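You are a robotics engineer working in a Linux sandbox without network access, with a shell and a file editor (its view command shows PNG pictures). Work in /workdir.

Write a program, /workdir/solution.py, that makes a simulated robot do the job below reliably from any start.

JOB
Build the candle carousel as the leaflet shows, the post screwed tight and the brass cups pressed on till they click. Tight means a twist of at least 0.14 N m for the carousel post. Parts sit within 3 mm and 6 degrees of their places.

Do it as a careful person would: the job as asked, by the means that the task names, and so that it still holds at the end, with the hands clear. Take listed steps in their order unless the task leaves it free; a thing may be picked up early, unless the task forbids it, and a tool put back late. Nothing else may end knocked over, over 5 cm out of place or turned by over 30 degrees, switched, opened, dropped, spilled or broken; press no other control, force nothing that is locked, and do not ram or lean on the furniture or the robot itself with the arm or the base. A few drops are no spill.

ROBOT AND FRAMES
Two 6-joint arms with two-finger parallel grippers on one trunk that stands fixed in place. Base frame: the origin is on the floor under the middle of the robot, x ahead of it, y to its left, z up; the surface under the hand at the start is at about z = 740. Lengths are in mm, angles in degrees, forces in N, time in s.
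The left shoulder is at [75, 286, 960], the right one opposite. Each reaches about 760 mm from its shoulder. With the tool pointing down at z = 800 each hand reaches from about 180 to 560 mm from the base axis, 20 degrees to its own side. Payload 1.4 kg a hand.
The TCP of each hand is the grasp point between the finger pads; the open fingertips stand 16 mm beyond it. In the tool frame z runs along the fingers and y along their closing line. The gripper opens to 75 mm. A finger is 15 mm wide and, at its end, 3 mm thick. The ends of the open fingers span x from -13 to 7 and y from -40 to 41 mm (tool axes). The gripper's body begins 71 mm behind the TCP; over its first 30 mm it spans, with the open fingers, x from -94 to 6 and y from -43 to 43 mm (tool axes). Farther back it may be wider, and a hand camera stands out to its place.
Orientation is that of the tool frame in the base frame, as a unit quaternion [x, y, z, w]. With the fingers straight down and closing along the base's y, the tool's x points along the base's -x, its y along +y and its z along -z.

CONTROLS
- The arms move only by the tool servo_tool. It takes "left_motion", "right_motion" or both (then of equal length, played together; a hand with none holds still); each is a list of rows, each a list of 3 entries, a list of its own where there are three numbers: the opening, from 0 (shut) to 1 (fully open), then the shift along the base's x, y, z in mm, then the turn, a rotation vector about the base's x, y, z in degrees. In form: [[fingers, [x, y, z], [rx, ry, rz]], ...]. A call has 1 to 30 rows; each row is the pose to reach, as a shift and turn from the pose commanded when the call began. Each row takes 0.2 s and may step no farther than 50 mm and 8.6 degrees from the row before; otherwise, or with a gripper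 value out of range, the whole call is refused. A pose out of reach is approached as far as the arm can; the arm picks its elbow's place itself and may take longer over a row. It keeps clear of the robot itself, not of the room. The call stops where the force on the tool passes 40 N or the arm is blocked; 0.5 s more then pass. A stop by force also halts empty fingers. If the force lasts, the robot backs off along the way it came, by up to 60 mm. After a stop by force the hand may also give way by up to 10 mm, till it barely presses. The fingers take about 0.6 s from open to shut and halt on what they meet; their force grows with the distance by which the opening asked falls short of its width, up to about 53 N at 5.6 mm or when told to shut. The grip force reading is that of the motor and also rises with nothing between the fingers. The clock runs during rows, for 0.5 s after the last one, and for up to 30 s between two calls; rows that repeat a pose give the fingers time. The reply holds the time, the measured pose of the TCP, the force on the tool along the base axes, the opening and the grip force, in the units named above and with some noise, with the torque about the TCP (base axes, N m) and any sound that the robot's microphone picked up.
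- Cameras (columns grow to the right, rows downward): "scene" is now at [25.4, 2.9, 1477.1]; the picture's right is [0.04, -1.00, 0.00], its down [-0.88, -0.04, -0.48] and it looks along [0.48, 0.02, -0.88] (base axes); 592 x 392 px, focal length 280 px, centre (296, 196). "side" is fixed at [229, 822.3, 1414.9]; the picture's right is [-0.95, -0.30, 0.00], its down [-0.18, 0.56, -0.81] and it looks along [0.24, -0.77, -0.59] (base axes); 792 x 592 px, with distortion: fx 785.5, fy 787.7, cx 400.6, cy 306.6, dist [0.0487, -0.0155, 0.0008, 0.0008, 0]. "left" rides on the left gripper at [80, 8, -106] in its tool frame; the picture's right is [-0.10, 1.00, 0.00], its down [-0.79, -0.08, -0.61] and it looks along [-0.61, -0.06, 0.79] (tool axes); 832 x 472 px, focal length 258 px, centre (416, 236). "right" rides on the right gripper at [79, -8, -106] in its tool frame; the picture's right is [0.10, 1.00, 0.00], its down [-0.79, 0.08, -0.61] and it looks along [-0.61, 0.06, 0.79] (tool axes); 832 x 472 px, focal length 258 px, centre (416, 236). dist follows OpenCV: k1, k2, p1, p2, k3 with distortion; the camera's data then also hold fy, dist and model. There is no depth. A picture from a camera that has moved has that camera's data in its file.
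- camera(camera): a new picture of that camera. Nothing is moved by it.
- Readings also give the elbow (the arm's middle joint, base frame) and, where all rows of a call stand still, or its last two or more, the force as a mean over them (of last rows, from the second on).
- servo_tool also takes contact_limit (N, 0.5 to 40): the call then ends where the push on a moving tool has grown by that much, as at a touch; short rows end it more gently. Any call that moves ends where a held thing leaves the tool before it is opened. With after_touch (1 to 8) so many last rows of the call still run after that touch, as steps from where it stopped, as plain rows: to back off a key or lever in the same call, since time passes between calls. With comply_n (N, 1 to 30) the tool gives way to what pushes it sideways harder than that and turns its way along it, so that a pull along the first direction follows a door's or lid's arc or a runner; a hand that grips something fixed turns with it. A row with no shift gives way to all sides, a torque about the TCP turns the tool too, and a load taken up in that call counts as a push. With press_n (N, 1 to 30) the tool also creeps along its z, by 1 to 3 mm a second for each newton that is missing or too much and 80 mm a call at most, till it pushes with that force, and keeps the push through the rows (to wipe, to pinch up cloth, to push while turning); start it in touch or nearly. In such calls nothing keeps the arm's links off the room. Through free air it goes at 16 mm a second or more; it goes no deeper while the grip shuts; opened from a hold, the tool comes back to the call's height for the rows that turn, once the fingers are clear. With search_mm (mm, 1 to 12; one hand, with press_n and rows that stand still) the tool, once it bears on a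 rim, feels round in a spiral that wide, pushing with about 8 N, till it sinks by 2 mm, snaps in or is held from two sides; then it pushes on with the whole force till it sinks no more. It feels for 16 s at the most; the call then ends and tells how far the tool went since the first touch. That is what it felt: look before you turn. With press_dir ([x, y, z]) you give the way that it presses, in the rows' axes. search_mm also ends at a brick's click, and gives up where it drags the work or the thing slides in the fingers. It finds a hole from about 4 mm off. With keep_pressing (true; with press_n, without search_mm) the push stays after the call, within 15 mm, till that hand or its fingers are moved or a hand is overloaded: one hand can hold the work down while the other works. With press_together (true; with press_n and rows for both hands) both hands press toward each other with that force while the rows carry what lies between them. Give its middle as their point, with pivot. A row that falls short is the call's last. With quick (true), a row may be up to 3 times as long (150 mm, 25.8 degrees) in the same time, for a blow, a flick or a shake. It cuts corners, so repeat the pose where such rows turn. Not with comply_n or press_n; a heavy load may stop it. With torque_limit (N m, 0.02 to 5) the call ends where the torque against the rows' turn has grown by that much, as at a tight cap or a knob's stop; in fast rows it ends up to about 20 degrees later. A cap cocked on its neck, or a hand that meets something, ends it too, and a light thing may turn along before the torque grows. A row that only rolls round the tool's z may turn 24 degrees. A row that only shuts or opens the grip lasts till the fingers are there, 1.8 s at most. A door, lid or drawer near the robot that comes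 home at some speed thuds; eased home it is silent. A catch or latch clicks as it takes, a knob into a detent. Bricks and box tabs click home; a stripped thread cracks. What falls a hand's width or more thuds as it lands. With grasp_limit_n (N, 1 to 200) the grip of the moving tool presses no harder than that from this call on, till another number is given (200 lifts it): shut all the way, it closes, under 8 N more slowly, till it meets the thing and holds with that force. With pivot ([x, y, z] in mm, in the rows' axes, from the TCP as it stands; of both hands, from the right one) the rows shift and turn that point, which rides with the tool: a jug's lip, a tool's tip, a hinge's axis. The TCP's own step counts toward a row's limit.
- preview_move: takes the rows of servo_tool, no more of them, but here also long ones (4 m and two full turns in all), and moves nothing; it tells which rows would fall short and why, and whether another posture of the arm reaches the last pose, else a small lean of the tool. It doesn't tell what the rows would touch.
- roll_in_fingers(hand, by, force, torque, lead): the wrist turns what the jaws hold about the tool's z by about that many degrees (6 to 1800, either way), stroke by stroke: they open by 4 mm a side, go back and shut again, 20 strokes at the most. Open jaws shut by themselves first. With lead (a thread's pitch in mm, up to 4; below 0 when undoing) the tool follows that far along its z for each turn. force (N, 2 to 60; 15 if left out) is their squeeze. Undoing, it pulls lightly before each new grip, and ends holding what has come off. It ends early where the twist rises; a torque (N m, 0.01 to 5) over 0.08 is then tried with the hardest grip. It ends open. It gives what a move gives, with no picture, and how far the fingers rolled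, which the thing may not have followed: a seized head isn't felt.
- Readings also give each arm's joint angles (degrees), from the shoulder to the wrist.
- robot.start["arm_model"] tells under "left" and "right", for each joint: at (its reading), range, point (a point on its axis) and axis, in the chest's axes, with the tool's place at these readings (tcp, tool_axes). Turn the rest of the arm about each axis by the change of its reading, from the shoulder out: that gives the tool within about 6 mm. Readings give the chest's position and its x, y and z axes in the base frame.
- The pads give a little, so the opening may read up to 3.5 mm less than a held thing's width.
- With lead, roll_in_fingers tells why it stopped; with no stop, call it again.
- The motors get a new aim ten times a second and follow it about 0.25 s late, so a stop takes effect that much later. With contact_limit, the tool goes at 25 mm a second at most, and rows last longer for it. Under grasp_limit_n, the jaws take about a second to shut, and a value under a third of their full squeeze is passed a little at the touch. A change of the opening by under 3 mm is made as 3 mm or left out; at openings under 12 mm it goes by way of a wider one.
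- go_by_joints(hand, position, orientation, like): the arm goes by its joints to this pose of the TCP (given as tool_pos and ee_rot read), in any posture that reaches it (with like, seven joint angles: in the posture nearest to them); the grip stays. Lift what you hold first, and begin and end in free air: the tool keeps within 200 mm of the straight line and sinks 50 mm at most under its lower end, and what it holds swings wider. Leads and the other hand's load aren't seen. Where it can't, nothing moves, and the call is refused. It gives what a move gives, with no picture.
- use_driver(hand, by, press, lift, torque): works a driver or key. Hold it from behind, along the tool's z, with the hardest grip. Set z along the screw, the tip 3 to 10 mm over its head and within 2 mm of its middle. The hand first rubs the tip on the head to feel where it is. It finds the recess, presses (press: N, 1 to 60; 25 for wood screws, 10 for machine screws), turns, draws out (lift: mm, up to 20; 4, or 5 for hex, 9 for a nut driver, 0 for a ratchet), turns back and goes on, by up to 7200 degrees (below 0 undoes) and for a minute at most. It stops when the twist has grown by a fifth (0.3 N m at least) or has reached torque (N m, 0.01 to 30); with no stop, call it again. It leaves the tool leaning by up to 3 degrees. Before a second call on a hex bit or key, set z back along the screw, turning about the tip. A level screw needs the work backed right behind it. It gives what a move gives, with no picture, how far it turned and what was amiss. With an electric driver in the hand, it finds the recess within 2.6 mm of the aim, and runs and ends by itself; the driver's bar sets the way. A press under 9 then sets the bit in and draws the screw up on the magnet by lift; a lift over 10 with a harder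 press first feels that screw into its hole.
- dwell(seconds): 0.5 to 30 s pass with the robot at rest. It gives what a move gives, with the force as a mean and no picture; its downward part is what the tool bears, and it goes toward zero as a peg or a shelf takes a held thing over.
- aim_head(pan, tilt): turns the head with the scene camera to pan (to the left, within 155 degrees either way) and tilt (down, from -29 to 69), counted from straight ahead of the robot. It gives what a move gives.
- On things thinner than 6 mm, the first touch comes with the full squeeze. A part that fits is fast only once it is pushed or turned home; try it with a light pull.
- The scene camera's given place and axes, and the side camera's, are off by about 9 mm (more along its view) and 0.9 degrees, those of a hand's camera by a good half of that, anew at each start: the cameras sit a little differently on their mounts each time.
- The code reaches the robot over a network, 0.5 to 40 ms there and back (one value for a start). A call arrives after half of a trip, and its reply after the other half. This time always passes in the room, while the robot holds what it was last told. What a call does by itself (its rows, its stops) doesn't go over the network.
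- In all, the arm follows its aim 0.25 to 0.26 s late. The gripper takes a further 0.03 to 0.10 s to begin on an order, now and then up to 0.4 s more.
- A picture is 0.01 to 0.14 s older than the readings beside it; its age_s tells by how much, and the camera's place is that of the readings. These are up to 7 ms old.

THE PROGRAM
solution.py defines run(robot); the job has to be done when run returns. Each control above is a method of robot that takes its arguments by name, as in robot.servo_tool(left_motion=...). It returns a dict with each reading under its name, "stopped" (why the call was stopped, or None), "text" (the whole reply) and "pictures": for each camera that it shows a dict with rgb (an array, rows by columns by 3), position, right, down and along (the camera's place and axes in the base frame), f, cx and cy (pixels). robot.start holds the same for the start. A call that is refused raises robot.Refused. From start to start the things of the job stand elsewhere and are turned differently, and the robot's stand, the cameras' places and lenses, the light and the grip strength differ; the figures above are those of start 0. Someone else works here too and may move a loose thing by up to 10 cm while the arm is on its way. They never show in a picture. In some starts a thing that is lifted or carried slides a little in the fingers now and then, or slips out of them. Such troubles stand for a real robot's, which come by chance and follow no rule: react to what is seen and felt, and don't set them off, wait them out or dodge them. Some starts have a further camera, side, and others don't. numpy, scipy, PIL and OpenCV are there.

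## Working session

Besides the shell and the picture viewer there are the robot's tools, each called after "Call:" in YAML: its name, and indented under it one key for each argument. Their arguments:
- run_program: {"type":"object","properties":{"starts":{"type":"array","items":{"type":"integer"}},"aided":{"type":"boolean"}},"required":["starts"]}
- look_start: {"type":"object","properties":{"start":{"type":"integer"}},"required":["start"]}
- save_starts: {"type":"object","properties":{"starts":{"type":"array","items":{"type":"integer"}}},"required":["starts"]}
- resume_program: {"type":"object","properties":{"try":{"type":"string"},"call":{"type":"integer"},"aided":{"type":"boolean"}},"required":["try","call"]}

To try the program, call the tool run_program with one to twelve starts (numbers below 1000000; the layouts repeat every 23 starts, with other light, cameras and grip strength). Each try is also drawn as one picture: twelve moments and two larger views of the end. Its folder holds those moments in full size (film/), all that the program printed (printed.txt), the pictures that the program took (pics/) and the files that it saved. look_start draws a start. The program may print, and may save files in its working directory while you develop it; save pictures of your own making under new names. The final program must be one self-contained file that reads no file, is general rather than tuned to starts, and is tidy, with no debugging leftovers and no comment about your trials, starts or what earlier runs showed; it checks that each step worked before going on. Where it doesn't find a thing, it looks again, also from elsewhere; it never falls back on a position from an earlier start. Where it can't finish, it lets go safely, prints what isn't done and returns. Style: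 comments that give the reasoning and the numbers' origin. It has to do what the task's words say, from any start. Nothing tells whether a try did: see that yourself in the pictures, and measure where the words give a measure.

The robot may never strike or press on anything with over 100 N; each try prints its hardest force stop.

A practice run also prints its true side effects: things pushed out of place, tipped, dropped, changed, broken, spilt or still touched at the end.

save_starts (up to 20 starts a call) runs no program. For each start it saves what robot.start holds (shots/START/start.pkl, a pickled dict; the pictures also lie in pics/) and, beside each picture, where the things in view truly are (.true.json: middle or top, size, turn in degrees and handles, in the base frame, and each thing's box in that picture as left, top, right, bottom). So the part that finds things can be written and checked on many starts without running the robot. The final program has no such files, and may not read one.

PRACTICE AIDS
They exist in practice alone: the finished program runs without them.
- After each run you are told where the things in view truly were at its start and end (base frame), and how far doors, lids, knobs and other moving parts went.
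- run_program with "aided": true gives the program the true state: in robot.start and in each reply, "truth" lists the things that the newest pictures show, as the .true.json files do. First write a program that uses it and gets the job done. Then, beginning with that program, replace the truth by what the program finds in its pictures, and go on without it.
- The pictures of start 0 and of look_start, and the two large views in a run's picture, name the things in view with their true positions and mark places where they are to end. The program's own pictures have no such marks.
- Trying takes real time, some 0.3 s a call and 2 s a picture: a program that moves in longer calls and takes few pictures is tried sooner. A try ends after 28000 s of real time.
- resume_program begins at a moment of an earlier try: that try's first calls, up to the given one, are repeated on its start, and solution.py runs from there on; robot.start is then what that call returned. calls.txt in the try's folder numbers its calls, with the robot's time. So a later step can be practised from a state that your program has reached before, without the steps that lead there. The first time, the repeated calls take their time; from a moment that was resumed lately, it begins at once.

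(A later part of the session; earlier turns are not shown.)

```bash
cd /workdir && cat src/d_arm.py src/e_calibrate.py
```

```text
# ---------------------------------------------------------------------------------------------
# Arms. Link lengths and joint ranges are those of robot.start["arm_model"]; a posture is the
# six joints that move. `side` is 1 for the left arm and -1 for the right.
# ---------------------------------------------------------------------------------------------

LINKS = np.array([[60, 0, 960], [20, 0, 0], [0, 0, 264.05], [245.05, 0, 60], [74, 0, 0],
                  [0, 0, 0]])
WRIST = np.array([-44.05, 0, -166.3])  # where the last two axes cross, in the tool frame
FLANGE = shift([166.3, 0, -44.05]) @ turn(90 * Y)
# The elbow is straight at 13.8. Under about 31 the hand drifts by centimetres that the readings
# don't show, so it is kept above that.
LOWEST = np.array([-148, -88, 32, -88, 2, -118.0])
HIGHEST = np.array([173, 118, 175, 88, 178, 118.0])
STIFFNESS = np.array([1.4, 1.4, 1.4, 0.175, 0.175, 0.175])  # N m per degree, from pushing
# Front edge (x) and top (z) of the slab that bears the arms, and the 10 mm the robot keeps from it.
PLATFORM = np.array([170.0, 900.0])


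def joint_axes(side):
    return np.array([-side * Z, Y, Y, Y, side * Z, -side * X])


@cache
def joint_terms(side):
    """A joint's pose on the link before it is terms[0] + sin * terms[1] + (1 - cos) * terms[2]."""
    cross = np.pad(np.cross(np.eye(3), joint_axes(side)[:, None]), ((0, 0), (0, 1), (0, 1)))
    return np.array([shift(link) for link in LINKS]), cross, cross @ cross


def link_poses(side, postures):
    """The poses of the six links and of the tool, for one posture or an array of them."""
    angles = np.radians(np.subtract(postures, [0, 0, 90, 0, 90, 0]))[..., None, None]
    terms = joint_terms(side)
    steps = terms[0] + np.sin(angles) * terms[1] + (1 - np.cos(angles)) * terms[2]
    poses = list(itertools.accumulate([shift(300 * side * Y), *np.moveaxis(steps, -3, 0), FLANGE],
                                      np.matmul))
    return np.stack(poses[1:], axis=-3)


def forward(side, postures):
    return link_poses(side, postures)[..., 6, :, :]


def joint_room(postures):
    return np.minimum(postures - LOWEST, HIGHEST - postures).min(-1)


def inverse(side, poses):
    """The elbow-up posture for each tool pose, and the degrees left to the nearest joint stop."""
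    upper, lower = LINKS[2, 2], norm(LINKS[3])
    bend = np.arctan2(LINKS[3, 2], LINKS[3, 0])
    wrist = poses[..., :3, :3] @ WRIST + poses[..., :3, 3] - LINKS[0] - 300 * side * Y
    bearing = np.arctan2(wrist[..., 1], wrist[..., 0])
    cos, sin = np.cos(bearing), np.sin(bearing)
    ahead = cos[..., None] * poses[..., 0, :3] + sin[..., None] * poses[..., 1, :3]
    across = cos[..., None] * poses[..., 1, :3] - sin[..., None] * poses[..., 0, :3]
    dip = np.arctan2(-poses[..., 2, 2], ahead[..., 2])
    out = norm(wrist[..., :2]) - LINKS[1, 0] - LINKS[4, 0] * np.cos(dip)
    up = wrist[..., 2] + LINKS[4, 0] * np.sin(dip)
    elbow = np.arccos(np.clip((out**2 + up**2 - upper**2 - lower**2) / (2 * upper * lower), -1, 1))
    shoulder = np.arctan2(out, up) - np.arctan2(lower * np.sin(elbow), upper + lower * np.cos(elbow))
    postures = np.degrees(np.stack([
        -side * bearing, shoulder, elbow + bend, dip - shoulder - elbow - bend + np.pi / 2,
        np.pi / 2 + side * np.arcsin(np.clip(across[..., 2], -1, 1)),
        -side * np.arctan2(across[..., 0], across[..., 1])], axis=-1))
    return postures, joint_room(postures)


def bent(posture):
    """Draws a stretched arm in by a few mm, so that its elbow stays safe when it sags."""
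    return posture + max(LOWEST[2] + 7 - posture[2], 0) * np.array([0, -0.5, 1, -0.5, 0, 0])


def gravity_torques(side, postures):
    """N m on each joint, from rough masses (kg) at the middles of the links and in the hand."""
    links = link_poses(side, postures)
    at = links[..., :6, :2, 3]
    centres = np.concatenate([(at[..., 1:4, :] + at[..., 2:5, :]) / 2, np.array(
        [[-44, 0, -146, 1], [-36, 0, -91, 1]]) @ links[..., 6, :2, :].swapaxes(-1, -2)], axis=-2)
    borne = np.triu(np.ones((6, 5)), -1) * [1.4, 1.0, 0.45, 0.4, 0.75]  # by each joint
    levers = 9.81e-3 * (borne @ centres - borne.sum(1)[:, None] * at)
    axes = (links[..., :6, :2, :3] * joint_axes(side)[:, None]).sum(-1)
    return axes[..., 1] * levers[..., 0] - axes[..., 0] * levers[..., 1]


def densify(postures, step):
    return np.vstack([np.linspace(a, b, int(np.abs(b - a).max() / step) + 2)[:-1]
                      for a, b in zip(postures, postures[1:])] + [postures[-1]])


def straight(start, goal, point=(0, 0, 0)):
    """Poses along the way on which a point of the tool goes straight; the start is left out."""
    step = gap(goal, start, point)
    count = int(max(norm(step[:3]) / 10, norm(step[3:]) / 4)) + 1
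    return np.array([twist(step * k / count, apply(start, point)) @ start
                     for k in range(1, count + 1)])


def camera_pose(picture):
    pose = shift(picture["position"])
    u, _, v = np.linalg.svd(np.c_[picture["right"], picture["down"], picture["along"]])
    pose[:3, :3] = u @ v
    return pose


class Arm:
    """One arm. Poses are true poses unless they are called readings or aims; postures are
    always as the motors count them."""

    # What separates the readings from the truth: six joint offsets, each joint's sag in degrees
    # per N m, and a twist of the arm's foot. Means and sigmas, from calibrating a dozen arms.
    TYPICAL = np.array([0, 0.5, -0.5, 0, 0, 0, 0, 0.03, 0.03, 0.4, 0.6, 0, 0, 0, 0, 0, -1.2, 0])
    DOUBT = np.array([0.6, 1, 1, 2.5, 2.5, 2.5, 0.01, 0.03, 0.05, 0.25, 0.3, 0.01,
                      12, 6, 6, 0.3, 0.4, 0.01])

    def __init__(self, robot, name):
        self.robot, self.name = robot, name
        self.side = 1 if name == "left" else -1
        self.shoulder = LINKS[0] + 300 * self.side * Y
        self.errors = self.TYPICAL
        self.opening = 75.0
        self.load, self.load_width = None, 0.0  # the part in the fingers
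        self.snaps = 0
        self.adrift = False  # after a stop, the pose that is now commanded is only roughly known
        self.note(robot.start)
        self.aim = self.reading
        self.given_mount = inv(self.reading) @ camera_pose(robot.start["pictures"][name])
        self.mount, self.mounts = self.given_mount, []

    def note(self, reply):
        self.reply = reply
        self.reading = shift(reply[self.name + "_tool_pos"])
        self.reading[:3, :3] = Rotation.from_quat(reply[self.name + "_ee_rot"]).as_matrix()
        self.width = reply[self.name + "_gripper_width"]
        self.force = np.array(reply[self.name + "_contact_force"])
        self.snaps += bool(re.search(r"^heard.*(snap|click)", reply["text"], re.MULTILINE))

    def joint_errors(self, postures):
        return self.errors[:6] + self.errors[6:12] * gravity_torques(self.side, postures)

    def links(self, postures):
        return (twist(self.errors[12:], self.shoulder)
                @ link_poses(self.side, postures + self.joint_errors(postures)))

    def tool(self, postures):
        return self.links(postures)[..., 6, :, :]

    def true(self, readings):
        return self.tool(inverse(self.side, readings)[0])

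    def solve(self, poses):
        """Postures for tool poses, and the degrees that each leaves to the nearest joint stop."""
        joints = inverse(self.side, inv(twist(self.errors[12:], self.shoulder)) @ poses)[0]
        postures = joints - self.joint_errors(joints - self.errors[:6])
        return postures, joint_room(postures)

    @property
    def pose(self):
        return self.true(self.reading)

    @property
    def posture(self):
        return inverse(self.side, self.reading)[0]

    @property
    def lead(self):
        """How far each joint's aim is ahead of it."""
        return inverse(self.side, self.aim)[0] - self.posture

    def look(self):
        picture = self.robot.camera(camera=self.name)["pictures"][self.name]
        if len(self.mounts) < 7:  # one rounded reading is 0.4 mm off, the median of seven isn't
            self.mounts.append(gap(inv(self.reading) @ camera_pose(picture), self.given_mount))
        self.reading = camera_pose(picture) @ inv(self.given_mount)
        shot = Shot(picture, np.eye(4))
        shot.arm, shot.reading, shot.width = self, self.reading, self.width
        return self.place(shot)

    def place(self, shot):
        """Gives one of this arm's pictures its pose and its blind area, by the calibration."""
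        shot.tool = self.true(shot.reading)
        shot.eye = shot.tool @ self.mount
        shot.hidden = shot.mask(gripper(shot.width), shot.tool, 2)
        return shot

    def send(self, aims, **options):
        """Commands rows of poses as the motors read them; returns why it stopped, if it did."""
        for first in range(0, len(aims), 30):
            batch = aims[first:first + 30]
            rows = [[self.opening / 75, *gap(aim, self.aim).reshape(2, 3).tolist()]
                    for aim in batch]
            self.note(self.robot.servo_tool(**{self.name + "_motion": rows}, **options))
            stopped = self.reply["stopped"]
            short = re.search(r"out of reach.*?row (\d+).*?short by ([\d.]+)", self.reply["text"])
            if stopped:
                self.aim, self.adrift = self.reading, True
            elif short:  # the command got part of the way to that row, and its lead remains
                before, row = [self.aim, *batch][int(short[1]) - 1:][:2]
                step = gap(row, before)
                step *= ramp(float(short[2]), norm(step[:3]) + 0.1, 0)
                self.aim, self.adrift = twist(step, before[:3, 3]) @ before, True
                stopped = "out of reach"
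            else:
                self.aim = batch[-1]
            if self.load and self.width < max(self.load_width - 7, self.load_width / 3):
                lost, self.load = self.load, None
                raise Trouble(f"a {lost.kind.name} slipped out of the {self.name} hand")
            if stopped:
                return stopped
        return None

    def rest(self, always=False):
        """To be called in free air, where the commanded pose is close to the reading."""
        if self.adrift or always:
            self.aim, self.adrift = self.reading, False

    def follow(self, postures, pace=1.0, **options):
        """Goes through postures at that share of the top speed, easing in and out so that the
        soft joints don't swing on."""
        postures = np.clip(postures, LOWEST + [0.5, 0.5, -5, 0.5, 0.5, 0.5], HIGHEST - 0.5)
        fine = densify(np.vstack([inverse(self.side, self.aim)[0], postures]), 0.5)
        poses = forward(self.side, fine)
        length = np.r_[0, np.cumsum(np.maximum.reduce([
            norm(np.diff(poses[:, :3, 3], axis=0)) / 42,
            norm(rotvec(poses[1:] @ inv(poses[:-1]))) / 8,
            np.abs(np.diff(fine, axis=0))[:, :4].max(1) / 6]))]
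        for count in itertools.count(1):
            k = np.arange(1, count + 1)
            done = np.cumsum(np.minimum.reduce([np.full(count, pace), 0.35 * k, 0.2 * k[::-1]]))
            if done[-1] >= length[-1]:
                break
        return self.send(forward(self.side, np.column_stack([
            np.interp(done / done[-1] * length[-1], length, joint) for joint in fine.T])), **options)

    def move(self, goal, pace=0.4, **options):
        """Straight to a pose. The lead that the joints have now makes up for their sag."""
        return self.follow(self.solve(straight(self.pose, goal))[0] + self.lead, pace, **options)

    def lean(self, *offsets, rows=3, **options):
        """Shifts the aim through offsets from where it is now. In free air the hand follows to
        within a mm or two; against something fixed the arm is a spring of about 0.7 N/mm."""
        corners = np.vstack([np.zeros(3), *offsets]) @ self.pose[:3, :3] @ self.reading[:3, :3].T
        return self.send([shift(step) @ self.aim for a, b in zip(corners, corners[1:])
                          for step in np.linspace(a, b, rows + 1)[1:]], **options)

    def settle(self, goal, within, tries=3):
        """Moves the aim by what is missing till the hand is there."""
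        for _ in range(tries):
            miss = goal[:3, 3] - self.pose[:3, 3]
            if (np.abs(miss) < within).all() or self.lean(np.clip(0.8 * miss, -5, 5), rows=2):
                return

    def spring(self, force, point, postures):
        """The leads with which the joints make a force at a point, and no other."""
        links = self.links(postures)[..., :6, :3, :]
        axes = (links[..., :3] * joint_axes(self.side)[:, None]).sum(-1)
        return np.cross(axes, point - links[..., 3]) @ force / 1000 / STIFFNESS

    def relax(self, lead):
        """Stops pushing: `lead` is what it was in free air."""
        self.follow([self.posture + lead], 0.3)

    def grip(self, opening, force=200):
        self.opening = opening
        if opening:
            self.load = None
        self.send([self.aim] * 2, grasp_limit_n=force)


# ---------------------------------------------------------------------------------------------
# Calibration
# ---------------------------------------------------------------------------------------------

# The part of the table that the arms can reach, as a grid.
CORNER, CELL, GRID = np.array([120.0, -680.0]), 4.0, (180, 360)
RIM = Shape("brown", BASE.pieces)


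def find_mount(arm, shots):
    """Where the camera truly sits on the hand, from how the open fingers show in it."""
    old = arm.given_mount
    arm.given_mount = twist(np.median(arm.mounts, axis=0), old[:3, 3]) @ old
    for shot in shots:
        shot.reading = shot.reading @ old @ inv(arm.given_mount)
    views = [Shot({"rgb": s.raw, "f": s.f, "cx": s.centre[0] + 0.5, "cy": s.centre[1] + 0.5},
                  arm.given_mount) for s in shots[:4]]
    for view in views:
        view.hidden[int(view.centre[1] + 0.21 * view.f):] = 1  # the sliders begin here
    # The stated mount may be a centimetre off, so the fit is begun from several sides.
    fit = max((Fit(views, fingers(shots[0].width), np.eye(4), [4, 4, 5, 0.35, 0.35, 0.35],
                   (14, 10, 7, 5, 4, 3, 2), shift(start))
               for start in [np.zeros(3), *box((0,), (-7, 7), (-7, 7))]), key=lambda fit: fit.share)
    if fit.share < 0.4:
        raise Trouble(f"the {arm.name} camera does not show the fingers")
    arm.mount = inv(fit.pose) @ arm.given_mount


def spot_base(shots):
    """The base anywhere on the table: the one brown disc that is 200 mm wide."""
    seen = sum(s.flat(1 - s.hidden, TABLE + 15, CORNER, GRID, CELL) for s in shots)
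    brown = sum(s.flat((s.colour("brown") - s.colour("table")) * (1 - s.hidden), TABLE + 15,
                       CORNER, GRID, CELL) for s in shots) / (seen + 0.01)
    radius = np.hypot(*np.mgrid[-30:31, -30:31]) * CELL
    disc = np.float32(radius < 95) - ((radius > 105) & (radius < 120))
    score = cv2.filter2D(brown, -1, disc, borderType=cv2.BORDER_CONSTANT)
    return shift([*(CORNER + CELL * np.array(np.unravel_index(score.argmax(), GRID))), TABLE])


def fit_base(shot, guess, spread, reaches):
    """The base in one picture, whichever way it is turned; None if it isn't clearly there."""
    rim = Fit([shot], RIM, guess, spread, reaches)
    if rim.share < 0.3:
        return None
    fit = Fit([shot], BASE, best_turn([shot], BASE, rim.pose, 90), [10, 10, 10, 3, 3, 5],
              (4, 3, 2, 2))
    return fit if fit.share > 0.55 and fit.count > 110 else None


def calibrate(arms, shots):
    """Finds the joint errors that make all pictures agree on one base, lying on the table."""
    sightings = [(s, fit_base(s, spot_base([s]), [20, 20, 20, 3, 3, 0.1], (16, 11, 7, 5, 3)))
                 for s in shots]
    sightings = [(s, fit) for s, fit in sightings if fit]
    if not sightings:
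        raise Trouble("the base is not in sight")
    middle = np.median([fit.pose[:2, 3] for _, fit in sightings], axis=0)
    turns = np.radians([4 * heading(fit.pose[:, 0]) for _, fit in sightings])
    base = shift([*middle, TABLE]) @ turn(np.angle(np.exp(1j * turns).sum(), deg=True) / 4 * Z)
    for _ in range(2):
        base = adjust_arms(arms, sightings, base)
        sightings = [(s, fit_base(s.arm.place(s), base, [5, 5, 5, 1, 1, 0.1], (6, 4, 3)))
                     for s in shots]
        sightings = [(s, fit) for s, fit in sightings if fit]
    for arm in arms:
        if sum(s.arm is arm and norm(fit.pose[:3, 3] - base[:3, 3]) < 6
               for s, fit in sightings) < 4:
            raise Trouble(f"too few pictures of the {arm.name} hand agree on the base")
    return base


def adjust_arms(arms, sightings, base):
    """One least-squares round over both arms' errors and the base's place and turn."""
    groups = []
    for arm in arms:
        own = [(s, fit) for s, fit in sightings if s.arm is arm]
        if own:
            # The holes repeat every 90 degrees. Backlash adds about 0.6 mm and 0.15 degrees
            # to what a picture leaves open.
            seen = [inv(s.tool) @ fit.pose @ turn(90 * Z * round(
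                heading((inv(fit.pose) @ base)[:, 0]) / 90)) for s, fit in own]
            scales = [np.linalg.cholesky(inv(inv(fit.information + 1e-3 * np.eye(6))
                                             + np.diag([0.6**2] * 3 + [0.15**2] * 3))).T
                      for _, fit in own]
            groups.append((arm, np.array([s.reading for s, _ in own]), np.array(seen),
                           np.array(scales)))

    def moved(x):
        return twist([x[0], x[1], 0, 0, 0, x[2]], base[:3, 3]) @ base

    def misses(x):
        target, result = moved(x), []
        for (arm, readings, seen, scales), scaled in zip(groups, np.split(x[3:], len(groups))):
            arm.errors = Arm.TYPICAL + scaled * Arm.DOUBT
            found = arm.true(readings) @ seen
            miss = np.c_[(found - target)[:, :3] @ [*BASE.middle, 1], rotvec(found @ inv(target))]
            # In the middle of the workspace the fingertips are within a few mm of their reading.
            middle = tool_pose([400, 150 * arm.side, 800])
            result += [np.einsum("nij,nj->ni", scales, miss).ravel(), scaled,
                       gap(arm.true(middle), middle)[:3] / 3]
        return np.concatenate(result)

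    x = np.zeros(3 + len(Arm.DOUBT) * len(groups))
    for loss in ("soft_l1", "cauchy"):
        x = least_squares(misses, x, loss=loss, f_scale=2.5, max_nfev=20).x
    misses(x)
    return moved(x)
```

```bash
cd /workdir && cat src/f_parts.py src/g_world.py
```

```text
# ---------------------------------------------------------------------------------------------
# The kinds of parts, and finding them
# ---------------------------------------------------------------------------------------------

def leaning(angle):
    """Which way is up, in a round part's frame, when its axis leans by this much."""
    return apply(turn(angle * Y), Z)


class Kind:
    """`rests` are the ways a part can lie: which way is up in its frame, and the heights of
    its lowest point above the table (on a rack or on the base it is not 0). They are the faces
    of the part's hull that have its centre of mass above them. A part that is let go leaning by
    `rocks` rights itself; that is half the angle at which it would fall over."""

    def __init__(self, name, shape, count, rocks, rests):
        self.name, self.shape, self.count = name, shape, count
        self.rocks, self.rests = rocks, rests
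        self.round = shape is not VANE
        self.usual = 1 if self.round else 3  # how many of the rests occur without a fall

    def in_rack(self, pose):
        foot = apply(pose, self.shape.corners)[:, 2].min() - TABLE
        return self.shape in (CANDLE, VANE) and tilt(pose) < 10 and 2.5 < foot < 16

    def showing(self, pose):
        """The shape of a loose part, without what is hidden in the candles' rack."""
        return CANDLE.sunk(14) if self.round and self.in_rack(pose) else self.shape

    def resting(self, up, yaw=0.0, place=(0, 0), height=0.0):
        """The pose in which the part rests with its middle over a place."""
        up = unit(np.array(up, float))
        pose = turn(yaw * Z) @ turn(swing(up, Z) if up[2] > -0.999 else 180 * X)
        return shift([*(place - apply(pose, self.shape.middle)[:2]),
                      TABLE + height - apply(pose, self.shape.corners)[:, 2].min()]) @ pose


ON_SIDE, BLADE_FLAT = (0.106, -0.982, 0.159), (-0.16, -0.54, 0.83)  # the usual rests of a vane
UPSIDE_DOWN = (0, 0.2, -0.98)
# Attitudes from which a vane that is let go tips into the first two, by its centre of mass.
TIPS_ON_SIDE, TIPS_FLAT = (0.14, -0.93, -0.34), (-0.13, -0.62, 0.77)
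NEARLY_UPRIGHT = (-0.14, -0.17, 0.97)
KINDS = {kind.name: kind for kind in (
    Kind("post", POST, 1, 7, [(Z, [0]), (leaning(92), [0, 20])]),
    Kind("tree", TREE, 4, 10, [(Z, [0, 20]), (leaning(100), [0, 20])]),
    Kind("cup", CUP, 4, 25, [(Z, [0, 20]), (leaning(90), [0, 20]), (-Z, [0, 20])]),
    Kind("candle", CANDLE, 4, 5, [(Z, [0, 6]), (leaning(90), [0, 20])]),
    Kind("hub", HUB, 1, 20, [(Z, [0, 20]), (leaning(90), [0]), (-Z, [0, 20])]),
    Kind("vane", VANE, 6, 0, [(ON_SIDE, [0, 20]), (BLADE_FLAT, [0, 10, 20]), ((-0.05, 0, 1), [11]),
                              (UPSIDE_DOWN, [0, 20]), ((-0.04, 0.66, -0.75), [0]),
                              ((0.132, 0.991, 0), [0])]))}
LEVELS = np.arange(0, 133, CELL)  # heights above the table; the post's wood ends at 124


def right_way_round(kind, shots, pose):
    """Turns a pose over if the part only looks the same that way up.

    A vane cannot lie rolled by 7 to 22 degrees, but one that is upside down seems to.
    A cup's foot is flat from 5 mm outwards, whereas its top has a bore of radius 7. Between rings
    at 6 and 10 mm the log of the colour differs by under 0.25 on the foot, over 0.45 on the top.
    """
    if kind.shape is VANE and 7 < heading([pose[2, 2], -pose[2, 1]]) < 22:
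        middle = apply(pose, VANE.middle)
        return kind.resting(UPSIDE_DOWN, heading(pose[:, 0]), middle[:2],
                            20 * (middle[2] > TABLE + 22))
    votes = 0.0
    for shot, (height, outward) in itertools.product(shots, ((0, -1), (24.4, 1))):
        rings = shot.project(apply(pose, [circle(radius, height) for radius in (6.2, 10)]))
        sight = shot.eye[:3, 3] - apply(pose, height * Z)
        facing = outward * unit(sight) @ pose[:3, 2]
        if kind.shape is CUP and facing > 0.35 and shot.sees(np.vstack(rings)).all():
            contrast = np.median(norm(np.diff(np.log(sample(shot.raw, rings) + 4.0), axis=0)))
            votes += outward * min(contrast - 0.35, 0.3) * (facing / norm(sight)) ** 2
    return pose if votes >= 0 else pose @ turn(180 * Y, CUP.middle)


class Survey:
    """Several pictures merged into a grid of small cubes over the table.

    For each colour a cube holds the pictures' vote, from 1 (all show that colour there) to -1
    (all show bare table behind it). Any other colour may be something in the way, so it counts
    only a third against.
    """

    def __init__(self, shots):
        self.shots = shots
        names = ["table", "beech", "green", "brass", "red", "birch"]
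        sums = np.zeros((len(LEVELS), *GRID, len(names) + 1), np.float32)
        cells = CORNER + CELL * np.moveaxis(np.indices(GRID), 0, -1)
        for shot in shots:
            seen = 1 - shot.hidden
            layers = [shot.colour(name) * seen for name in names] + [np.float32(seen)]
            nearness = np.float32(200**2 / (200**2 + norm(cells - shot.eye[:2, 3]) ** 2))
            for some in (slice(0, 4), slice(4, 7)):  # OpenCV warps four layers at the most
                image = np.dstack(layers[some])
                for k, level in enumerate(LEVELS):
                    sums[k, ..., some] += (shot.flat(image, TABLE + level, CORNER, GRID, CELL)
                                           * nearness[..., None])
        sums[..., :-1] /= sums[..., -1:] + 0.05
        self.shares = dict(zip(names, np.moveaxis(sums, -1, 0)))

    def votes(self, colour):
        own, table = self.shares[colour], self.shares["table"]
        return own - table - (1 - own - table) / 3

    def showing(self, shape, pose):
        """The pictures that have a shape in view, the best first."""
        core = apply(pose, shape.core)
        merits = [(s.sees(s.project(core)).mean(), norm(s.eye[:3, 3] - core[0])) for s in self.shots]
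        return [self.shots[k] for k in np.argsort([far / 1000 - seen for seen, far in merits])
                if merits[k][0] > 0.7]

    def presence(self, shape, pose):
        """The best pictures' vote for a shape's colour inside it, against the table's and the
        base's. Other colours may be something in front, so they don't count."""
        votes = []
        for shot in self.showing(shape, pose)[:5]:
            uv = shot.project(apply(pose, shape.core))[None]
            own = shot.colour(shape.colour, uv)
            behind = np.maximum(shot.colour("table", uv), shot.colour("brown", uv))
            votes.append((own - behind * (1 - own)).mean())
        return np.mean(votes) if votes else 0.0

    def askew(self, shape, pose):
        """The pose of a tree that has been knocked askew in its shallow hole; else `pose` itself.
        Upright ones seem to lean by 8 degrees at the most."""
        shots = self.showing(shape, pose)[:5]
        if shape is not TREE or not shots:
            return pose
        fit = Fit(shots, TREE.sunk(5), pose, [3, 3, 3, 12, 12, 1], (10, 7, 5, 3, 2))
        return fit.pose if tilt(fit.pose) > 12 and fit.share > 0.6 else pose

    def guesses(self, kind):
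        """Resting poses in which a kind's shape covers its colour and little else, best first:
        (score, whether it is a usual rest, pose)."""
        votes = self.votes(kind.shape.colour)
        seeds = np.argwhere(votes[:12].max(0) > 0.25)
        votes = np.pad(votes, ((0, 30), (30, 30), (30, 30)), constant_values=-1)
        strides = np.array([votes.shape[2], 1, votes[0].size])
        anchors = (seeds + 30) @ strides[:2]
        guesses = []
        # End for end a lying part covers much the same cubes, so both ways get their guesses.
        for (rest, (up, heights)), half in itertools.product(enumerate(kind.rests), (0, 180)):
            yaws = [0] if kind.round and abs(up[2]) > 0.99 else range(half, half + 180, 8)
            if half not in yaws:
                continue
            poses = [kind.resting(up, yaw, height=h) for h in heights for yaw in yaws]
            scores = np.zeros((len(poses), len(seeds)))
            for score, pose in zip(scores, poses):
                for points, sign in ((kind.shape.core, 1), (kind.shape.halo, -1)):
                    cubes = np.rint((apply(pose, points) - TABLE * Z) / CELL).astype(int)
                    cubes = cubes[cubes[:, 2] >= 0]
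                    score += sign * votes.ravel()[anchors[:, None] + cubes @ strides].mean(1)
            best, left = scores.argmax(0), scores.max(0)
            for _ in range(kind.count + (14 if rest < kind.usual else 4)):
                if not len(left) or left.max() < (0.25 if rest < kind.usual else 0.5):
                    break
                k = left.argmax()
                guesses.append((left[k], rest < kind.usual,
                                shift([*(CORNER + CELL * seeds[k]), 0]) @ poses[best[k]]))
                left[norm(seeds - seeds[k]) * CELL < 20] = 0
        return sorted(guesses, key=lambda guess: -guess[0] - guess[1])

    def confirm(self, kind, pose):
        """Fits a guess to the pictures that show it best; returns the pose and how well it fits."""
        shots = self.showing(kind.shape, pose)[:5]
        if not shots:
            return pose, 0.0
        lean = 0.3 if kind.round and abs(pose[2, 2]) > 0.99 else 6
        pose = Fit(shots, kind.showing(pose), pose, [4, 4, 0.3, lean, lean, 6], (5, 3, 2)).pose
        shares = sorted(Fit([shot], kind.showing(pose), pose, [1.5, 1.5, 1.5, 1, 1, 1], (3, 2)).share
                        for shot in shots)
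        return right_way_round(kind, self.showing(kind.shape, pose), pose), np.mean(shares[-3:])

    def find(self, kind, base, taken, seats, fallen):
        """The poses of the parts of one kind, the surest first, leaving out those in `taken`.

        A hub, cup or vane looks much the same upside down, but is hardly so unless one has
        `fallen`. A part that has slipped from the fingers may also be in one of the free `seats`.
        True parts fit with a share of 0.7 or more; wax bars and the like reach 0.5.
        """
        def possible(pose):
            return (BASE.distance(apply(inv(base) @ pose, kind.shape.core)) < -4).mean() < 0.1 \
                and not any(overlap(kind, pose, other) for other in taken)

        checked, bonus = [], 0.2 if fallen else 1.0
        seats = [self.askew(kind.shape, pose) for pose in seats * fallen]
        in_seats = [(1.5 * self.presence(kind.shape, pose), True, pose) for pose in seats]
        for score, usual, pose in in_seats + self.guesses(kind):
            rival = max([c[0] for c in checked if overlap(kind, pose, c[2])] + [0])
            if score > 0.25 and rival < score + bonus * usual + 1.9 and possible(pose):
                pose, share = self.confirm(kind, pose)
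                if share > (0.45 if usual else 0.6) and score + 2 * share > 1.8 and possible(pose):
                    checked.append((score + 2 * share + bonus * usual, score + 2 * share, pose))
        found = []
        for _, merit, pose in sorted(checked, key=lambda c: -c[0]):
            if not any(overlap(kind, pose, other) for _, other in found):
                found.append((merit, pose))
        return [pose for _, pose in sorted(found, key=lambda f: -f[0])]


def overlap(kind, pose, other):
    return (kind.shape.distance(apply(inv(other) @ pose, kind.shape.core)) < 4).mean() > 0.25


# ---------------------------------------------------------------------------------------------
# What stands on the table, and how much room it leaves
# ---------------------------------------------------------------------------------------------

def map_clutter(shots, known):
    """Points on everything that is neither table nor part, and the cells of bare table.

    A cube is empty if pictures show bare table behind it, and nothing floats. Pixels that show
    known parts say nothing either way.
    """
    sums = np.zeros((len(LEVELS), *GRID, 4), np.float32)
    for shot in shots:
        seen = (1 - shot.hidden) * (sum(shot.mask(shape, pose, 4) for shape, pose in known) == 0)
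        wood = np.maximum(shot.colour("brown"), shot.colour("beech"))
        layers = np.dstack([seen, shot.colour("table") * seen, wood * seen,
                            shot.colour("metal") * seen]).astype(np.float32)
        for k, level in enumerate(LEVELS):
            sums[k] += shot.flat(layers, TABLE + level, CORNER, GRID, CELL)
    seen, table, wood, metal = np.moveaxis(sums, -1, 0)
    solid = table < 0.3 + 0.1 * seen
    top = np.zeros(GRID, np.uint8)
    bare = ndimage.binary_opening(~solid[0], np.ones((5, 5)))
    cv2.fillConvexPoly(top, cv2.convexHull(np.argwhere(bare)[:, ::-1].astype(np.int32)), 1)
    top = ndimage.binary_erosion(top, iterations=3, border_value=1)
    solid[0] = ndimage.binary_opening(solid[0] & top & (seen[0] > 0.9), np.ones((2, 2)))
    cells = np.argwhere(solid[0])
    feet = np.c_[CORNER + CELL * cells, np.full(len(cells), TABLE + 3)]
    apart = np.full(GRID, np.inf)  # from the nearest known part
    apart[tuple(cells.T)] = np.min([shape.distance(apply(inv(pose), feet))
                                    for shape, pose in known], axis=0)
    solid[0] &= apart >= 3
    heights = np.cumprod(solid, axis=0).sum(0) * CELL + CELL * solid[0]
    blobs, count = ndimage.label(solid[0])
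    for blob in (blobs == k + 1 for k in range(count)):
        if blob.sum() < 40 and metal[0][blob].sum() > 0.5 * seen[0][blob].sum():
            heights[blob] = 92  # the tab of a wick, which is too thin to be carved
        elif blob.sum() < 40 and apart[blob].min() < 18:
            heights[blob] = 0  # a part's shadow
        elif blob.sum() < 1000 and wood[0][blob].sum() > 0.5 * seen[0][blob].sum():
            heights[blob] = np.minimum(heights[blob], 21)  # the racks are 20 mm high
        elif blob.sum() > 1000:
            # A leaflet hides the table behind it. It leans back by 25 to 30 degrees.
            slope = 2.2 * CELL * np.cumsum(blob, axis=0)
            heights[blob] = np.where(heights > LEVELS[-1] + CELL, np.minimum(slope, 230),
                                     np.minimum(heights, slope + 20))[blob]
    columns = heights[..., None] > np.arange(0, 240, CELL)
    shell = np.argwhere(columns & ~ndimage.binary_erosion(columns, border_value=1))
    return shell * CELL + [*CORNER, TABLE], top & ~solid[0]


def ball_grid(xs, ys, zs, radius):
    return np.c_[box(xs, ys, zs), np.full(len(xs) * len(ys) * len(zs), float(radius))]


def finger_balls(width):
    """Balls (x, y, z, radius) that fill the fingers, in the tool frame."""
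    rows = [(14.4, 5, -2.6, 3, 1.6), (10, 4, -7, 3, 2.2), (4, 3.5, -12, 3, 2.8),
            (-3, 3, -16, 3, 3.4), (-12, 2.5, -21, 4, 4.4), (-24, 0, -24, 3, 7), (-40, -3, -33, 3, 10)]
    return np.vstack([ball_grid(np.linspace(near, far, count), [s * (width / 2 + r)], [z], r)
                      for z, near, far, count, r in rows for s in (-1, 1)])


def hand_balls(width):
    """The same for the rest of the hand: sliders, body, motor, wrist and camera."""
    slider = width / 2 + 17
    return np.vstack([
        ball_grid([-58, -40, -22, -3], [-slider, -slider / 3, slider / 3, slider], [-64], 11),
        ball_grid(np.linspace(-81, -7, 5), np.linspace(-36, 36, 5), [-86], 16),
        [[-44, 0, -118, 34], [-74, 0, -108, 24], [*WRIST, 48]],
        [[88, 0, -114, 24], [50, 0, -122, 24], [12, 0, -122, 24]]])


# The corners of the gripper's body, which are lowest when the hand leans back. In such postures
# they meet the table up to 12 mm sooner than the calibration tells.
KEEL = ball_grid([-94], [-43, 43], [-71], 10)
# Balls on the forearm and on the link after it, whose motor stands out by 100 mm.
FOREARM = ball_grid([65, 125, 185, 245], [0], [58], 48)
KNUCKLE = np.r_[ball_grid([35], [0], [10], 48), ball_grid([60, 86], [-12, 12], [48, 78], 29)]


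# For each kind: what bears it, its homes there, the height above its home at which it meets
# the rim, the height below which it is surely in, and how much farther from the camera it seems
# to be in the fingers than it is. The post's home is where its thread takes.
FITS = {"post": (None, [shift(25.5 * Z)], 8.5, 2, 0),
        "tree": (None, [shift([*hole, 15]) for hole in HOLES], 7, 3, 0),
        "cup": (None, [shift([*pin, 20]) for pin in PINS], 6.3, 3.6, -1.1),
        "candle": ("cup", [shift(12 * Z)], 12.4, 7, 1.2),
        "hub": ("post", [shift(125.5 * Z)], 19.5, 12, 0.7),
        "vane": ("hub", [slot @ shift([19.5, 0, 31]) for slot in SLOTS], 13, 7.5, -0.9)}
DROOP = turn(2.8 * Y)  # a vane that is let go hangs in the play of its slot


class Seat:
    """A place for a part: `home` is its pose on the part that bears it, or else on the base."""

    def __init__(self, bench, name, bearer, number):
        self.bench, self.bearer, self.number = bench, bearer, number
        _, homes, self.depth, self.inside, self.bias = FITS[name]
        self.home, self.spins = homes[number], name == "vane"
        self.hides = {"tree": 5, "candle": 12.4, "vane": 13}.get(name, -1)

    @property
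    def pose(self):
        return self.bench.on(self.bearer) @ self.home


class Part:
    """A thing on the table. Once it is built in, it has a `seat`, and `home` is its pose on
    what bears it. `held` is its pose in the tool frame while it is carried."""

    def __init__(self, kind, pose):
        self.kind, self.shape, self.pose = kind, kind.shape, pose
        self.seat = self.home = self.held = self.gripped = self.hung = self.choice = None
        self.failures = np.zeros(2 * len(GRASPS[kind.name]))  # by arm and grasp

    @property
    def showing(self):
        """Its shape without what is hidden in its seat or rack."""
        return self.shape.sunk(self.seat.hides) if self.seat else self.kind.showing(self.pose)


def from_platform(points):
    beyond = np.abs(points - [0, 0, PLATFORM[1] - 30]) - [PLATFORM[0], 430, 30]
    return norm(np.maximum(beyond, 0))


class Room:
    """Tells how far an arm keeps from everything, as things stand now."""

    AMPLE = 18.0  # more clearance than this isn't worth telling apart

    def __init__(self, clutter, base, parts, rotor=False):
        """With `rotor`, all the space under the finished rotor counts as taken."""
        self.base = base[:3, 3]
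        self.drum = (116, 197) if rotor else (100, 20)  # radius and height
        self.tree = cKDTree(np.vstack([clutter, [self.base]]
                                      + [apply(part.pose, part.shape.skin) for part in parts]),
                            balanced_tree=False)

    def from_things(self, points, reach):
        """Distances from everything but the table itself."""
        base = np.stack([norm(points[..., :2] - self.base[:2]), points[..., 2] - TABLE],
                        axis=-1) - self.drum
        return np.minimum.reduce([self.tree.query(points, distance_upper_bound=reach)[0],
                                  from_platform(points), norm(np.maximum(base, 0))])

    def around(self, poses, balls, rise=0.0):
        """For each pose, the clearance of balls that ride on it, after lifting them by `rise`."""
        points = ride(poses, balls)
        points[..., 2] += rise
        room = np.minimum(points[..., 2] - TABLE - balls[:, 3], self.AMPLE).min(-1)
        for radius in np.unique(balls[:, 3]):
            room = np.minimum(room, self.from_things(points[..., balls[:, 3] == radius, :],
                                                     radius + self.AMPLE).min(-1) - radius)
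        return room

    def behind_fingers(self, arm, postures, width):
        """For each posture, the clearance of the arm and of the hand without its fingers."""
        links = arm.links(postures)
        return np.min([self.around(links[..., 6, :, :], hand_balls(width)),
                       self.around(links[..., 2, :, :], FOREARM),
                       self.around(links[..., 3, :, :], KNUCKLE),
                       (ride(links[..., 6, :, :], KEEL)[..., 2] - KEEL[:, 3]).min(-1) - TABLE],
                      axis=0)

    def clearance(self, arm, postures, width, load=None, tips_rise=0.0):
        """The same with the fingers. `load` is points on a held part, in the tool frame."""
        tools, balls = arm.tool(postures), finger_balls(width)
        rooms = [self.behind_fingers(arm, postures, width),
                 self.around(tools, balls, tips_rise * ramp(balls[:, 2], -20, 0))]
        if load is not None:
            rooms.append(self.around(tools, np.c_[load, np.full(len(load), 2.0)]))
        return np.min(rooms, axis=0)
```

```bash
cd /workdir && cat src/h_plan.py
```

```text
# ---------------------------------------------------------------------------------------------
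# Planning: which hand takes which part how, and where it is set down on the way if need be
# ---------------------------------------------------------------------------------------------

PAD = np.array([0.5, 0, 11.5])  # the middle of the pads' ends, 4.5 mm short of the tips
PUSH = {"cup": 28}  # N; the cups snap on at 13 to 28 N, all other parts slide in with less than 5
SPINS = np.array([turn(a * Z) for a in range(0, 360, 12)])


class Grasp:
    """`pose` is the tool in the part's frame, `width` what lies between the pads.

    `awkward` is what it costs to put the part into its seat this way. A `loose` grasp only
    serves to bring it nearer, and the part may turn in it. One that comes at a `skew` to the
    part's faces turns it by `squaring` (in the tool frame) as the fingers shut.
    """

    def __init__(self, at, orientation, pitch, width, slack, cost, awkward=0.0, loose=False,
                 skew=0.0):
        square, self.pose = (shift(at) @ orientation @ tool_pose(np.zeros(3), yaw, pitch)
                             @ shift(-PAD) for yaw in (skew - wrap(skew, 90), skew))
        self.squaring = inv(square) @ self.pose
        self.width, self.opening, self.cost, self.loose = width, width + 2 * slack, cost, loose
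        # Beyond a pitch of 20 the camera sees a seat too flatly to tell how far away it is, and
        # below -10 the part hides it.
        beyond = max(pitch - 20, -10 - pitch, 0)
        self.awkward = awkward + beyond / 5 + (beyond / 12) ** 2


def round_grasps(height, width, steepest=45, awkward=0.0):
    """Across the axis. Pitches beyond `steepest` only serve to turn a fallen part over."""
    pitches = [-45, -30, -15, 0, 10, 20, 30, 38, 45, 55, 63, 75, 90, 105, 125, 135, 150, 170, 195,
               215, -55, -38]
    return [Grasp(height * Z, np.eye(4), pitch, width, 7,
                  min(abs(pitch - 15) / 40, 1) + (abs(pitch) > steepest), awkward)
            for pitch in pitches]


def rolled_grasps(height, width, rolls):
    """For a round part that stands very far or very near: the higher up it is held and the more
    the hand is rolled, the farther the hand can lean before it meets the table."""
    return [Grasp(height * Z, turn(roll * X), pitch, width, 7, 3 + abs(roll) / 24, np.inf, True)
            for roll in rolls for pitch in (45, 50, -30)]


def lying_grasps(height, width, skews):
    """For a fallen part that lies far away or hemmed in: from above, askew to its axis."""
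    return [Grasp(height * Z, turn(end * Y), pitch, width, 6 + abs(wrap(skew, 90)) / 6,
                  7 + abs(wrap(skew, 90)) / 16, np.inf, True, skew)
            for end in (-90, 90) for pitch in (-25, 0, 22, 42) for skew in skews]


def vane_grasps():
    """Grasps from the sides of the vane's length, each facing either way at several pitches.

    The first ones hold the bar by its sides with the camera over the tenon, and only they put
    it in. A far vane is only reached by a leaning hand, which has to take it as it can.
    """
    square = [(0, 0, (11, 0, 8.5), 10), (0, 180, (16, 0, 8.5), 10)] + [
        (side, yaw, at, width) for side, at, width in
        ((90, (20, -2, 6), 12), (180, (21, 0, 3.5), 10), (270, (20, 2, 6), 12)) for yaw in (0, 180)]
    grasps = [Grasp(at, turn(side * X) @ turn(yaw * Z), pitch, width, 5,
                    (side > 90) + abs(pitch - 10) / 50, np.inf if side else yaw / 20)
              for side, yaw, at, width in square for pitch in (-35, -20, 0, 15, 26, 38)]
    loose = [(side, yaw, 0, (22, 0, 8), 11, (-20, 0, 15, 26))  # upright in the rack
             for side in (-13, 13) for yaw in (0, 180)]
    loose += [(side, yaw, skew, at, width, (-20, 0, 15, 26, 38, 44))  # as it lies, in three ways
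              for sides, at, width in (((61, 71, 83, 95, 105), (22, -2, 6), 12),
                                       ((10, 22, 33, 58), (24, -1, 8), 13),
                                       ((170, 192, 212), (24, 0, 4), 11))
              for side in sides for yaw in (0, 180) for skew in (-32, -16, 0, 16, 32)]
    loose += [(81, yaw, 0, (0, -5, z), 9, (15, 26, 32, 38))  # on its side, by the tenon's ends
              for yaw, z in ((90, -8.8), (-90, -12))]
    loose += [(side, yaw, 0, (0, 0, -8.8), 9, (0,))  # the same upside down, to roll it over
              for side in (143, 149, 155, 161, 190) for yaw in (90, -90)]
    return grasps + [Grasp(at, turn(side * X) @ turn(yaw * Z), pitch, width, 5 + abs(skew) / 4,
                           3 + abs(pitch - 10) / 50 + abs(skew) / 16 + abs(wrap(side, 90)) / 20
                           + (yaw % 180 > 0),
                           np.inf, True, skew)
                     for side, yaw, skew, at, width, pitches in loose for pitch in pitches]


# Trees are held by their widest tier, and by the top one to stand a fallen one up; the post by its
# neck. A candle is best held low: with a longer lever it turns in the fingers when its foot rubs
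# on the cup.
GRASPS = {"post": round_grasps(90, 19.5) + lying_grasps(60, 17.5, (-30, 0, 30)),
          "tree": round_grasps(14.7, 28.5) + rolled_grasps(28, 23.4, (-12, 0, 12))
          + [Grasp(38 * Z, np.eye(4), pitch, 16, 8, 2, np.inf) for pitch in (-58, -54, 63, 67)]
          + lying_grasps(14, 28.5, (-25, 0, 25)) + lying_grasps(29, 23.4, (-25, 0, 25)),
          "cup": round_grasps(10, 24) + rolled_grasps(17, 24, (-24, -12, 12, 24))
          + lying_grasps(12, 24, (-90, -68, -22, 0, 22, 68, 90)),
          "candle": round_grasps(27, 14, 60) + round_grasps(45, 14, 60, 2.5)
          + lying_grasps(33, 14, (-44, -22, 0, 22, 44)),
          "hub": round_grasps(18, 56) + rolled_grasps(20, 56, (-12, 12))
          + lying_grasps(18, 56, (0,)),
          "vane": vane_grasps()}


def way_out(tools):
    """The steepest way up on which open fingers stay beside what they have let go."""
    closing = tools[..., :3, 1]
    return unit(Z - closing * closing[..., 2:])


def lifted(tools, distance):
    tools = tools.copy()
    tools[..., :3, 3] += distance * way_out(tools)
    return tools


def stance_costs(arm, tools, grasp, room, push=0):
    """How cramped each tool pose is, by the joints' stops and by things nearby; inf if too much."""
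    cost = np.full(len(tools), np.inf)
    postures, slack = arm.solve(tools)
    above, slack_above = arm.solve(lifted(tools, 35))
    slack = np.minimum(slack, slack_above + 2)
    k = np.flatnonzero(slack > 3)
    if len(k):
        # Fingertips have to come close to what is under them, but to nothing beside them. The
        # lower one of a rolled hand may brush the table as it opens, and so may a loose grasp.
        free = room.clearance(arm, np.array([postures[k], above[k]]), grasp.opening,
                              tips_rise=11).min(0)
        under = room.around(tools[k], finger_balls(grasp.opening),
                            5 * np.abs(tools[k, 2:3, 1]) + 5 * grasp.loose)
        cramped = 4 * ramp(free, 16, 3) ** 2 + 5 * ramp(free, 7, 3) + 5 * (under < 0.8)
        strained = 1.5 * ramp(slack[k], 14, 3) ** 2 + np.abs(postures[k, 5]) / 400
        if push:  # pushing takes an aim far beyond the hand, which must not be in the robot
            aims = postures[k] + arm.spring(-push * Z, tools[k, None, :3, 3], postures[k])
            balls = hand_balls(grasp.width)
            spare = (from_platform(ride(forward(arm.side, aims), balls)) - balls[:, 3]).min(-1)
            strained += 12 * ramp(spare, 5, -15)
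            strained += 3 * ramp(postures[k, 2], 56, 36)  # a stretched arm jams parts in seats
        cost[k] = np.where((free > 3) & (under > -2.2), cramped + strained, np.inf)
    return cost


def stances(ways, kind, poses, room, push=0):
    """For each pose of a part and each way (arm, grasp): the best stance's cost and tool pose."""
    spins = SPINS if kind.round else SPINS[:1]
    poses, costs, best = np.reshape(poses, (-1, 1, 4, 4)) @ spins, [], []
    for arm, grasp in ways:
        tools = poses @ grasp.pose
        cost = np.full(tools.shape[:2], np.inf)
        # The closing line's slope: a rolling part is taken squarely, a loose grasp nearly so.
        slope = 0.45 if grasp.loose else 0.12 if kind.round else 1
        downward = (tools[..., 2, 2] < -0.2) & (np.abs(tools[..., 2, 1]) < slope)
        if downward.any():
            cost[downward] = stance_costs(arm, tools[downward], grasp, room, push)
        costs.append(cost.min(1) + grasp.cost / 2)
        best.append(tools[np.arange(len(poses)), cost.argmin(1)])
    return np.stack(costs, axis=1), np.stack(best, axis=1)


def resting_places(part, room, bare):
    """Poses on free spots of the table in which the part can be let go.

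    Returns them, the risk of each, and for each the index of the pose in which it comes to rest.
    """
    kind = part.kind
    spots = box(range(220, 600, 20), range(-400, 401, 20), [TABLE + 20])
    cells = tuple(np.int32((spots[:, :2] - CORNER) / CELL).T)
    free = np.minimum(room.from_things(spots, 99), CELL * ndimage.distance_transform_edt(bare)[cells])
    # Roomy spots that both arms reach are best; they are taken well apart.
    merit = np.where(free > 28, np.minimum(free, 80) - norm(spots[:, :2] - [340, 0]) / 10, -np.inf)
    places = [apply(part.pose, kind.shape.middle)[:2]]
    while len(places) < (14 if kind.round else 24) and np.isfinite(merit.max()):
        places.append(spots[merit.argmax(), :2])
        merit[norm(spots[:, :2] - places[-1]) < 45] = -np.inf
    # Each entry: which way is up, at what height, the risk, and the entry that it settles into.
    if kind.round:
        releases = [(Z, 0, 0, 0)]
        if tilt(part.pose) > 20:
            releases += [(kind.rests[1][0], 0, 1, 1), (leaning(kind.rocks), 0, 0.5, 0)]
        if tilt(part.pose) > 135:
            releases.append((leaning(90 + kind.rocks), 0, 1.5, 1))
    else:
        releases = [(BLADE_FLAT, 0, 0, 0), (TIPS_FLAT, 0, 0.3, 0), (ON_SIDE, 0, 0, 2)]
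        if part.pose[2, 2] > 0.95:
            releases.append((NEARLY_UPRIGHT, 0, 2, 0))
        elif part.pose[2, 1] > 0.1:
            releases += [(TIPS_ON_SIDE, 0, 1, 2), (UPSIDE_DOWN, 0, 0, 4)]
    poses, risks, settles, firsts = [], [], [], []
    for up, height, risk, into in releases:
        firsts.append(len(poses))
        own = [kind.resting(up, yaw, place, height) for place in places
               for yaw in ([0] if up is Z else range(0, 360, 20))]
        poses, risks = poses + own, risks + [risk] * len(own)
        alike = len(own) // len(places) if releases[into][0] is Z else 1
        settles += [firsts[into] + k // alike for k in range(len(own))]
    poses, settles = np.array(poses), np.array(settles)
    points = ride(poses, kind.shape.core)
    free = np.minimum(room.from_things(points, 30), norm(points[..., :2] - room.base[:2]) - 100)
    free = free.min(1) - 3
    cells = np.clip(np.int32((points[..., :2] - CORNER) / CELL), 0, np.subtract(GRID, 1))
    good = (free > 8) & bare[cells[..., 0], cells[..., 1]].all(1)
    good &= good[settles]
    return poses[good], (risks + ramp(free, 20, 8))[good], (np.cumsum(good) - 1)[settles[good]]


def worth_trying(ways, part, room, loose_too):
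    """Indices of ways to plan with: of the many loose grasps only the easiest few."""
    firm = [k for k, (_, grasp) in enumerate(ways) if not grasp.loose]
    if not loose_too:
        return firm
    ease = stances(ways, part.kind, [part.pose], room)[0][0] + part.failures
    return firm + [k for k in ease.argsort() if ways[k][1].loose and np.isfinite(ease[k])][:40]


class Leg:
    """One carry: an arm takes the part with `grasp` at tool pose `take` and lets go at `put`."""

    EFFORT = 2.0  # a further carry is worth this much in stance costs

    def __init__(self, bench, part, seats, via_table=False, direct=True):
        """The first carry of the cheapest chain from the part's pose to any of the seats; without
        seats, a carry to some other place."""
        kind, held, ways = part.kind, part in bench.held(), bench.ways(part.kind.name)
        room, later = bench.room(part), bench.room(part, rotor=not kind.round)
        tried = [part.choice] * held + worth_trying(ways, part, room, via_table and not held)
        ways, failures = [ways[k] for k in tried], part.failures[tried]
        places, risks, settles = [], 0, []
        if via_table:
            places, risks, settles = resting_places(part, later, bench.bare)
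        poses = [part.pose, *(seat.pose for seat in seats), *places]
        first_place = 1 + len(seats)

        def everywhere(ways, failures):
            costs, tools = map(np.concatenate, zip(
                stances(ways, kind, poses[:1], room),
                stances(ways, kind, poses[1:first_place], room, PUSH.get(kind.name, 5)),
                stances(ways, kind, places, later)))
            costs[:first_place] += failures
            costs[1:first_place] += [grasp.awkward for _, grasp in ways]
            return costs, tools

        costs, tools = everywhere(ways, failures)
        if bench.built("vane"):  # the rotor may turn, so reaching under it is a risk
            costs[0] += 6 * np.isinf(stances(ways, kind, poses[:1], later)[0][0])
        to_go = np.r_[np.inf, np.zeros(len(seats)), np.full(len(places), np.inf)]
        for _ in range(3 * via_table):
            onward = costs[first_place:] + (costs + to_go[:, None]).min(0) + self.EFFORT
            to_go[first_place:] = onward.min(1)[settles] + risks
        to_go[1:first_place] = 0 if direct else np.inf
        if via_table and not seats:
            to_go[1:] = risks + 20 * (norm(places[:, :2, 3] - part.pose[:2, 3]) < 80)
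        best = 0 if held else (costs[0] + (costs + to_go[:, None]).min(0)).argmin()
        self.part, self.choice, (self.arm, self.grasp) = part, tried[best], ways[best]
        costs, tools = costs[:, best], tools[:, best]
        if held:
            # It goes on as it now lies in the fingers; any place is better than none.
            actual = copy.copy(self.grasp)
            actual.pose, actual.loose = inv(part.held), kind.round and actual.loose
            new_costs, new_tools = (v[:, 0] for v in everywhere([(self.arm, actual)], failures[0]))
            tools = np.where(np.isfinite(new_costs)[:, None, None], new_tools, tools)
            costs = np.r_[0, np.minimum(new_costs, costs + 60)[1:]]
            to_go[first_place:] = np.minimum(to_go[first_place:], 50)
        goal = (costs + to_go).argmin()
        self.cost = costs[0] + costs[goal] + to_go[goal] + self.EFFORT
        self.take, self.put, self.goal = tools[0], tools[goal], poses[goal]
        self.held = part.held if held else inv(self.grasp.pose)
        self.seat = seats[goal - 1] if 0 < goal < first_place else None
        self.rest = places[settles[goal - first_place]] if goal >= first_place else self.goal


def raised(arm, posture, height, slant=(0, 0)):
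    """Postures that take the TCP up to a height: in a line as far as the arm reaches, then on
    by turning the shoulder."""
    pose = arm.tool(posture)
    steps = [shift([*np.multiply(slant, min(dz, 100)), dz]) @ pose
             for dz in np.arange(0, max(height - pose[2, 3], 0) + 10, 10)]
    postures, slack = arm.solve(np.array(steps))
    postures = np.vstack([posture, postures[1:][np.minimum.accumulate(slack[1:]) > 2]])
    while arm.tool(postures[-1])[2, 3] < height - 5 and postures[-1, 1] > -40:
        postures = np.vstack([postures, np.minimum(postures[-1] + [0, -2, 0, 2, 0, 0], HIGHEST - 2)])
    return postures


def best_slant(arm, posture, room, load):
    """How far to go aside for each mm up, so that the hand comes out from among things."""
    def tightest(slant):
        free = room.clearance(arm, raised(arm, posture, 980, slant), arm.opening, load)
        return (free - np.minimum(free[0] + np.arange(len(free)) - 2.5, 12)).min()

    if tightest((0, 0)) > 0:
        return 0, 0
    return max((polar(steep, angle) for steep in (0, 0.2, 0.45, 0.9) for angle in range(0, 360, 30)),
               key=lambda slant: min(tightest(slant), 1) - norm(slant))


def route(arm, goal, room, load=None, over=95):
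    """A way through the joints to a posture: up, across and down, no higher than it has to be.

    Far moves keep `over` mm above the table: 95 clears any loose part, wherever it has been put.
    """
    start = arm.posture
    hang = 16 if load is None else max(16, arm.pose[2, 3] - apply(arm.pose, load)[:, 2].min())
    far = norm(gap(arm.tool(goal), arm.pose)[:3]) > 40 or np.abs(goal - start).max() > 15
    lowest = TABLE + over + hang if far else 0
    heights = [lowest, *range(int(max(lowest, 850)) + 25, 1100, 25)]
    detours = [np.zeros(6)] + [np.array([swerve, -20 * pull, 25 * pull, -5 * pull, 0, 0])
                               for pull in (1, 0, 2) for swerve in (0, -20, 20) if pull or swerve]
    ends = room.clearance(arm, np.array([start, goal]), arm.opening, load).min()
    out, back = (best_slant(arm, posture, room, load) for posture in (start, goal))
    best = (-np.inf, None)
    for detour, height in itertools.product(detours, heights):
        up, down = raised(arm, start, height, out), raised(arm, goal, height, back)[::-1]
        via = np.clip((up[-1] + down[0]) / 2 + detour, LOWEST + 2, HIGHEST - 2)
        across = densify(np.array([up[-1], via, down[0]]), 1.0)
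        path = densify(np.vstack([up, across, down]), 1.0)
        if arm.tool(across)[:, 2, 3].min() < lowest - 15:
            continue
        free = room.clearance(arm, path, arm.opening, load).min()
        if free > min(ends - 2.5, 15) and room.clearance(
                arm, across, arm.opening, load).min() > (15 if far else ends - 2.5):
            return path
        best = max(best, (free, path), key=lambda option: option[0])
    if best[0] < min(ends - 3, 5):
        raise Trouble(f"no clear way for the {arm.name} arm")
    return best[1]
```

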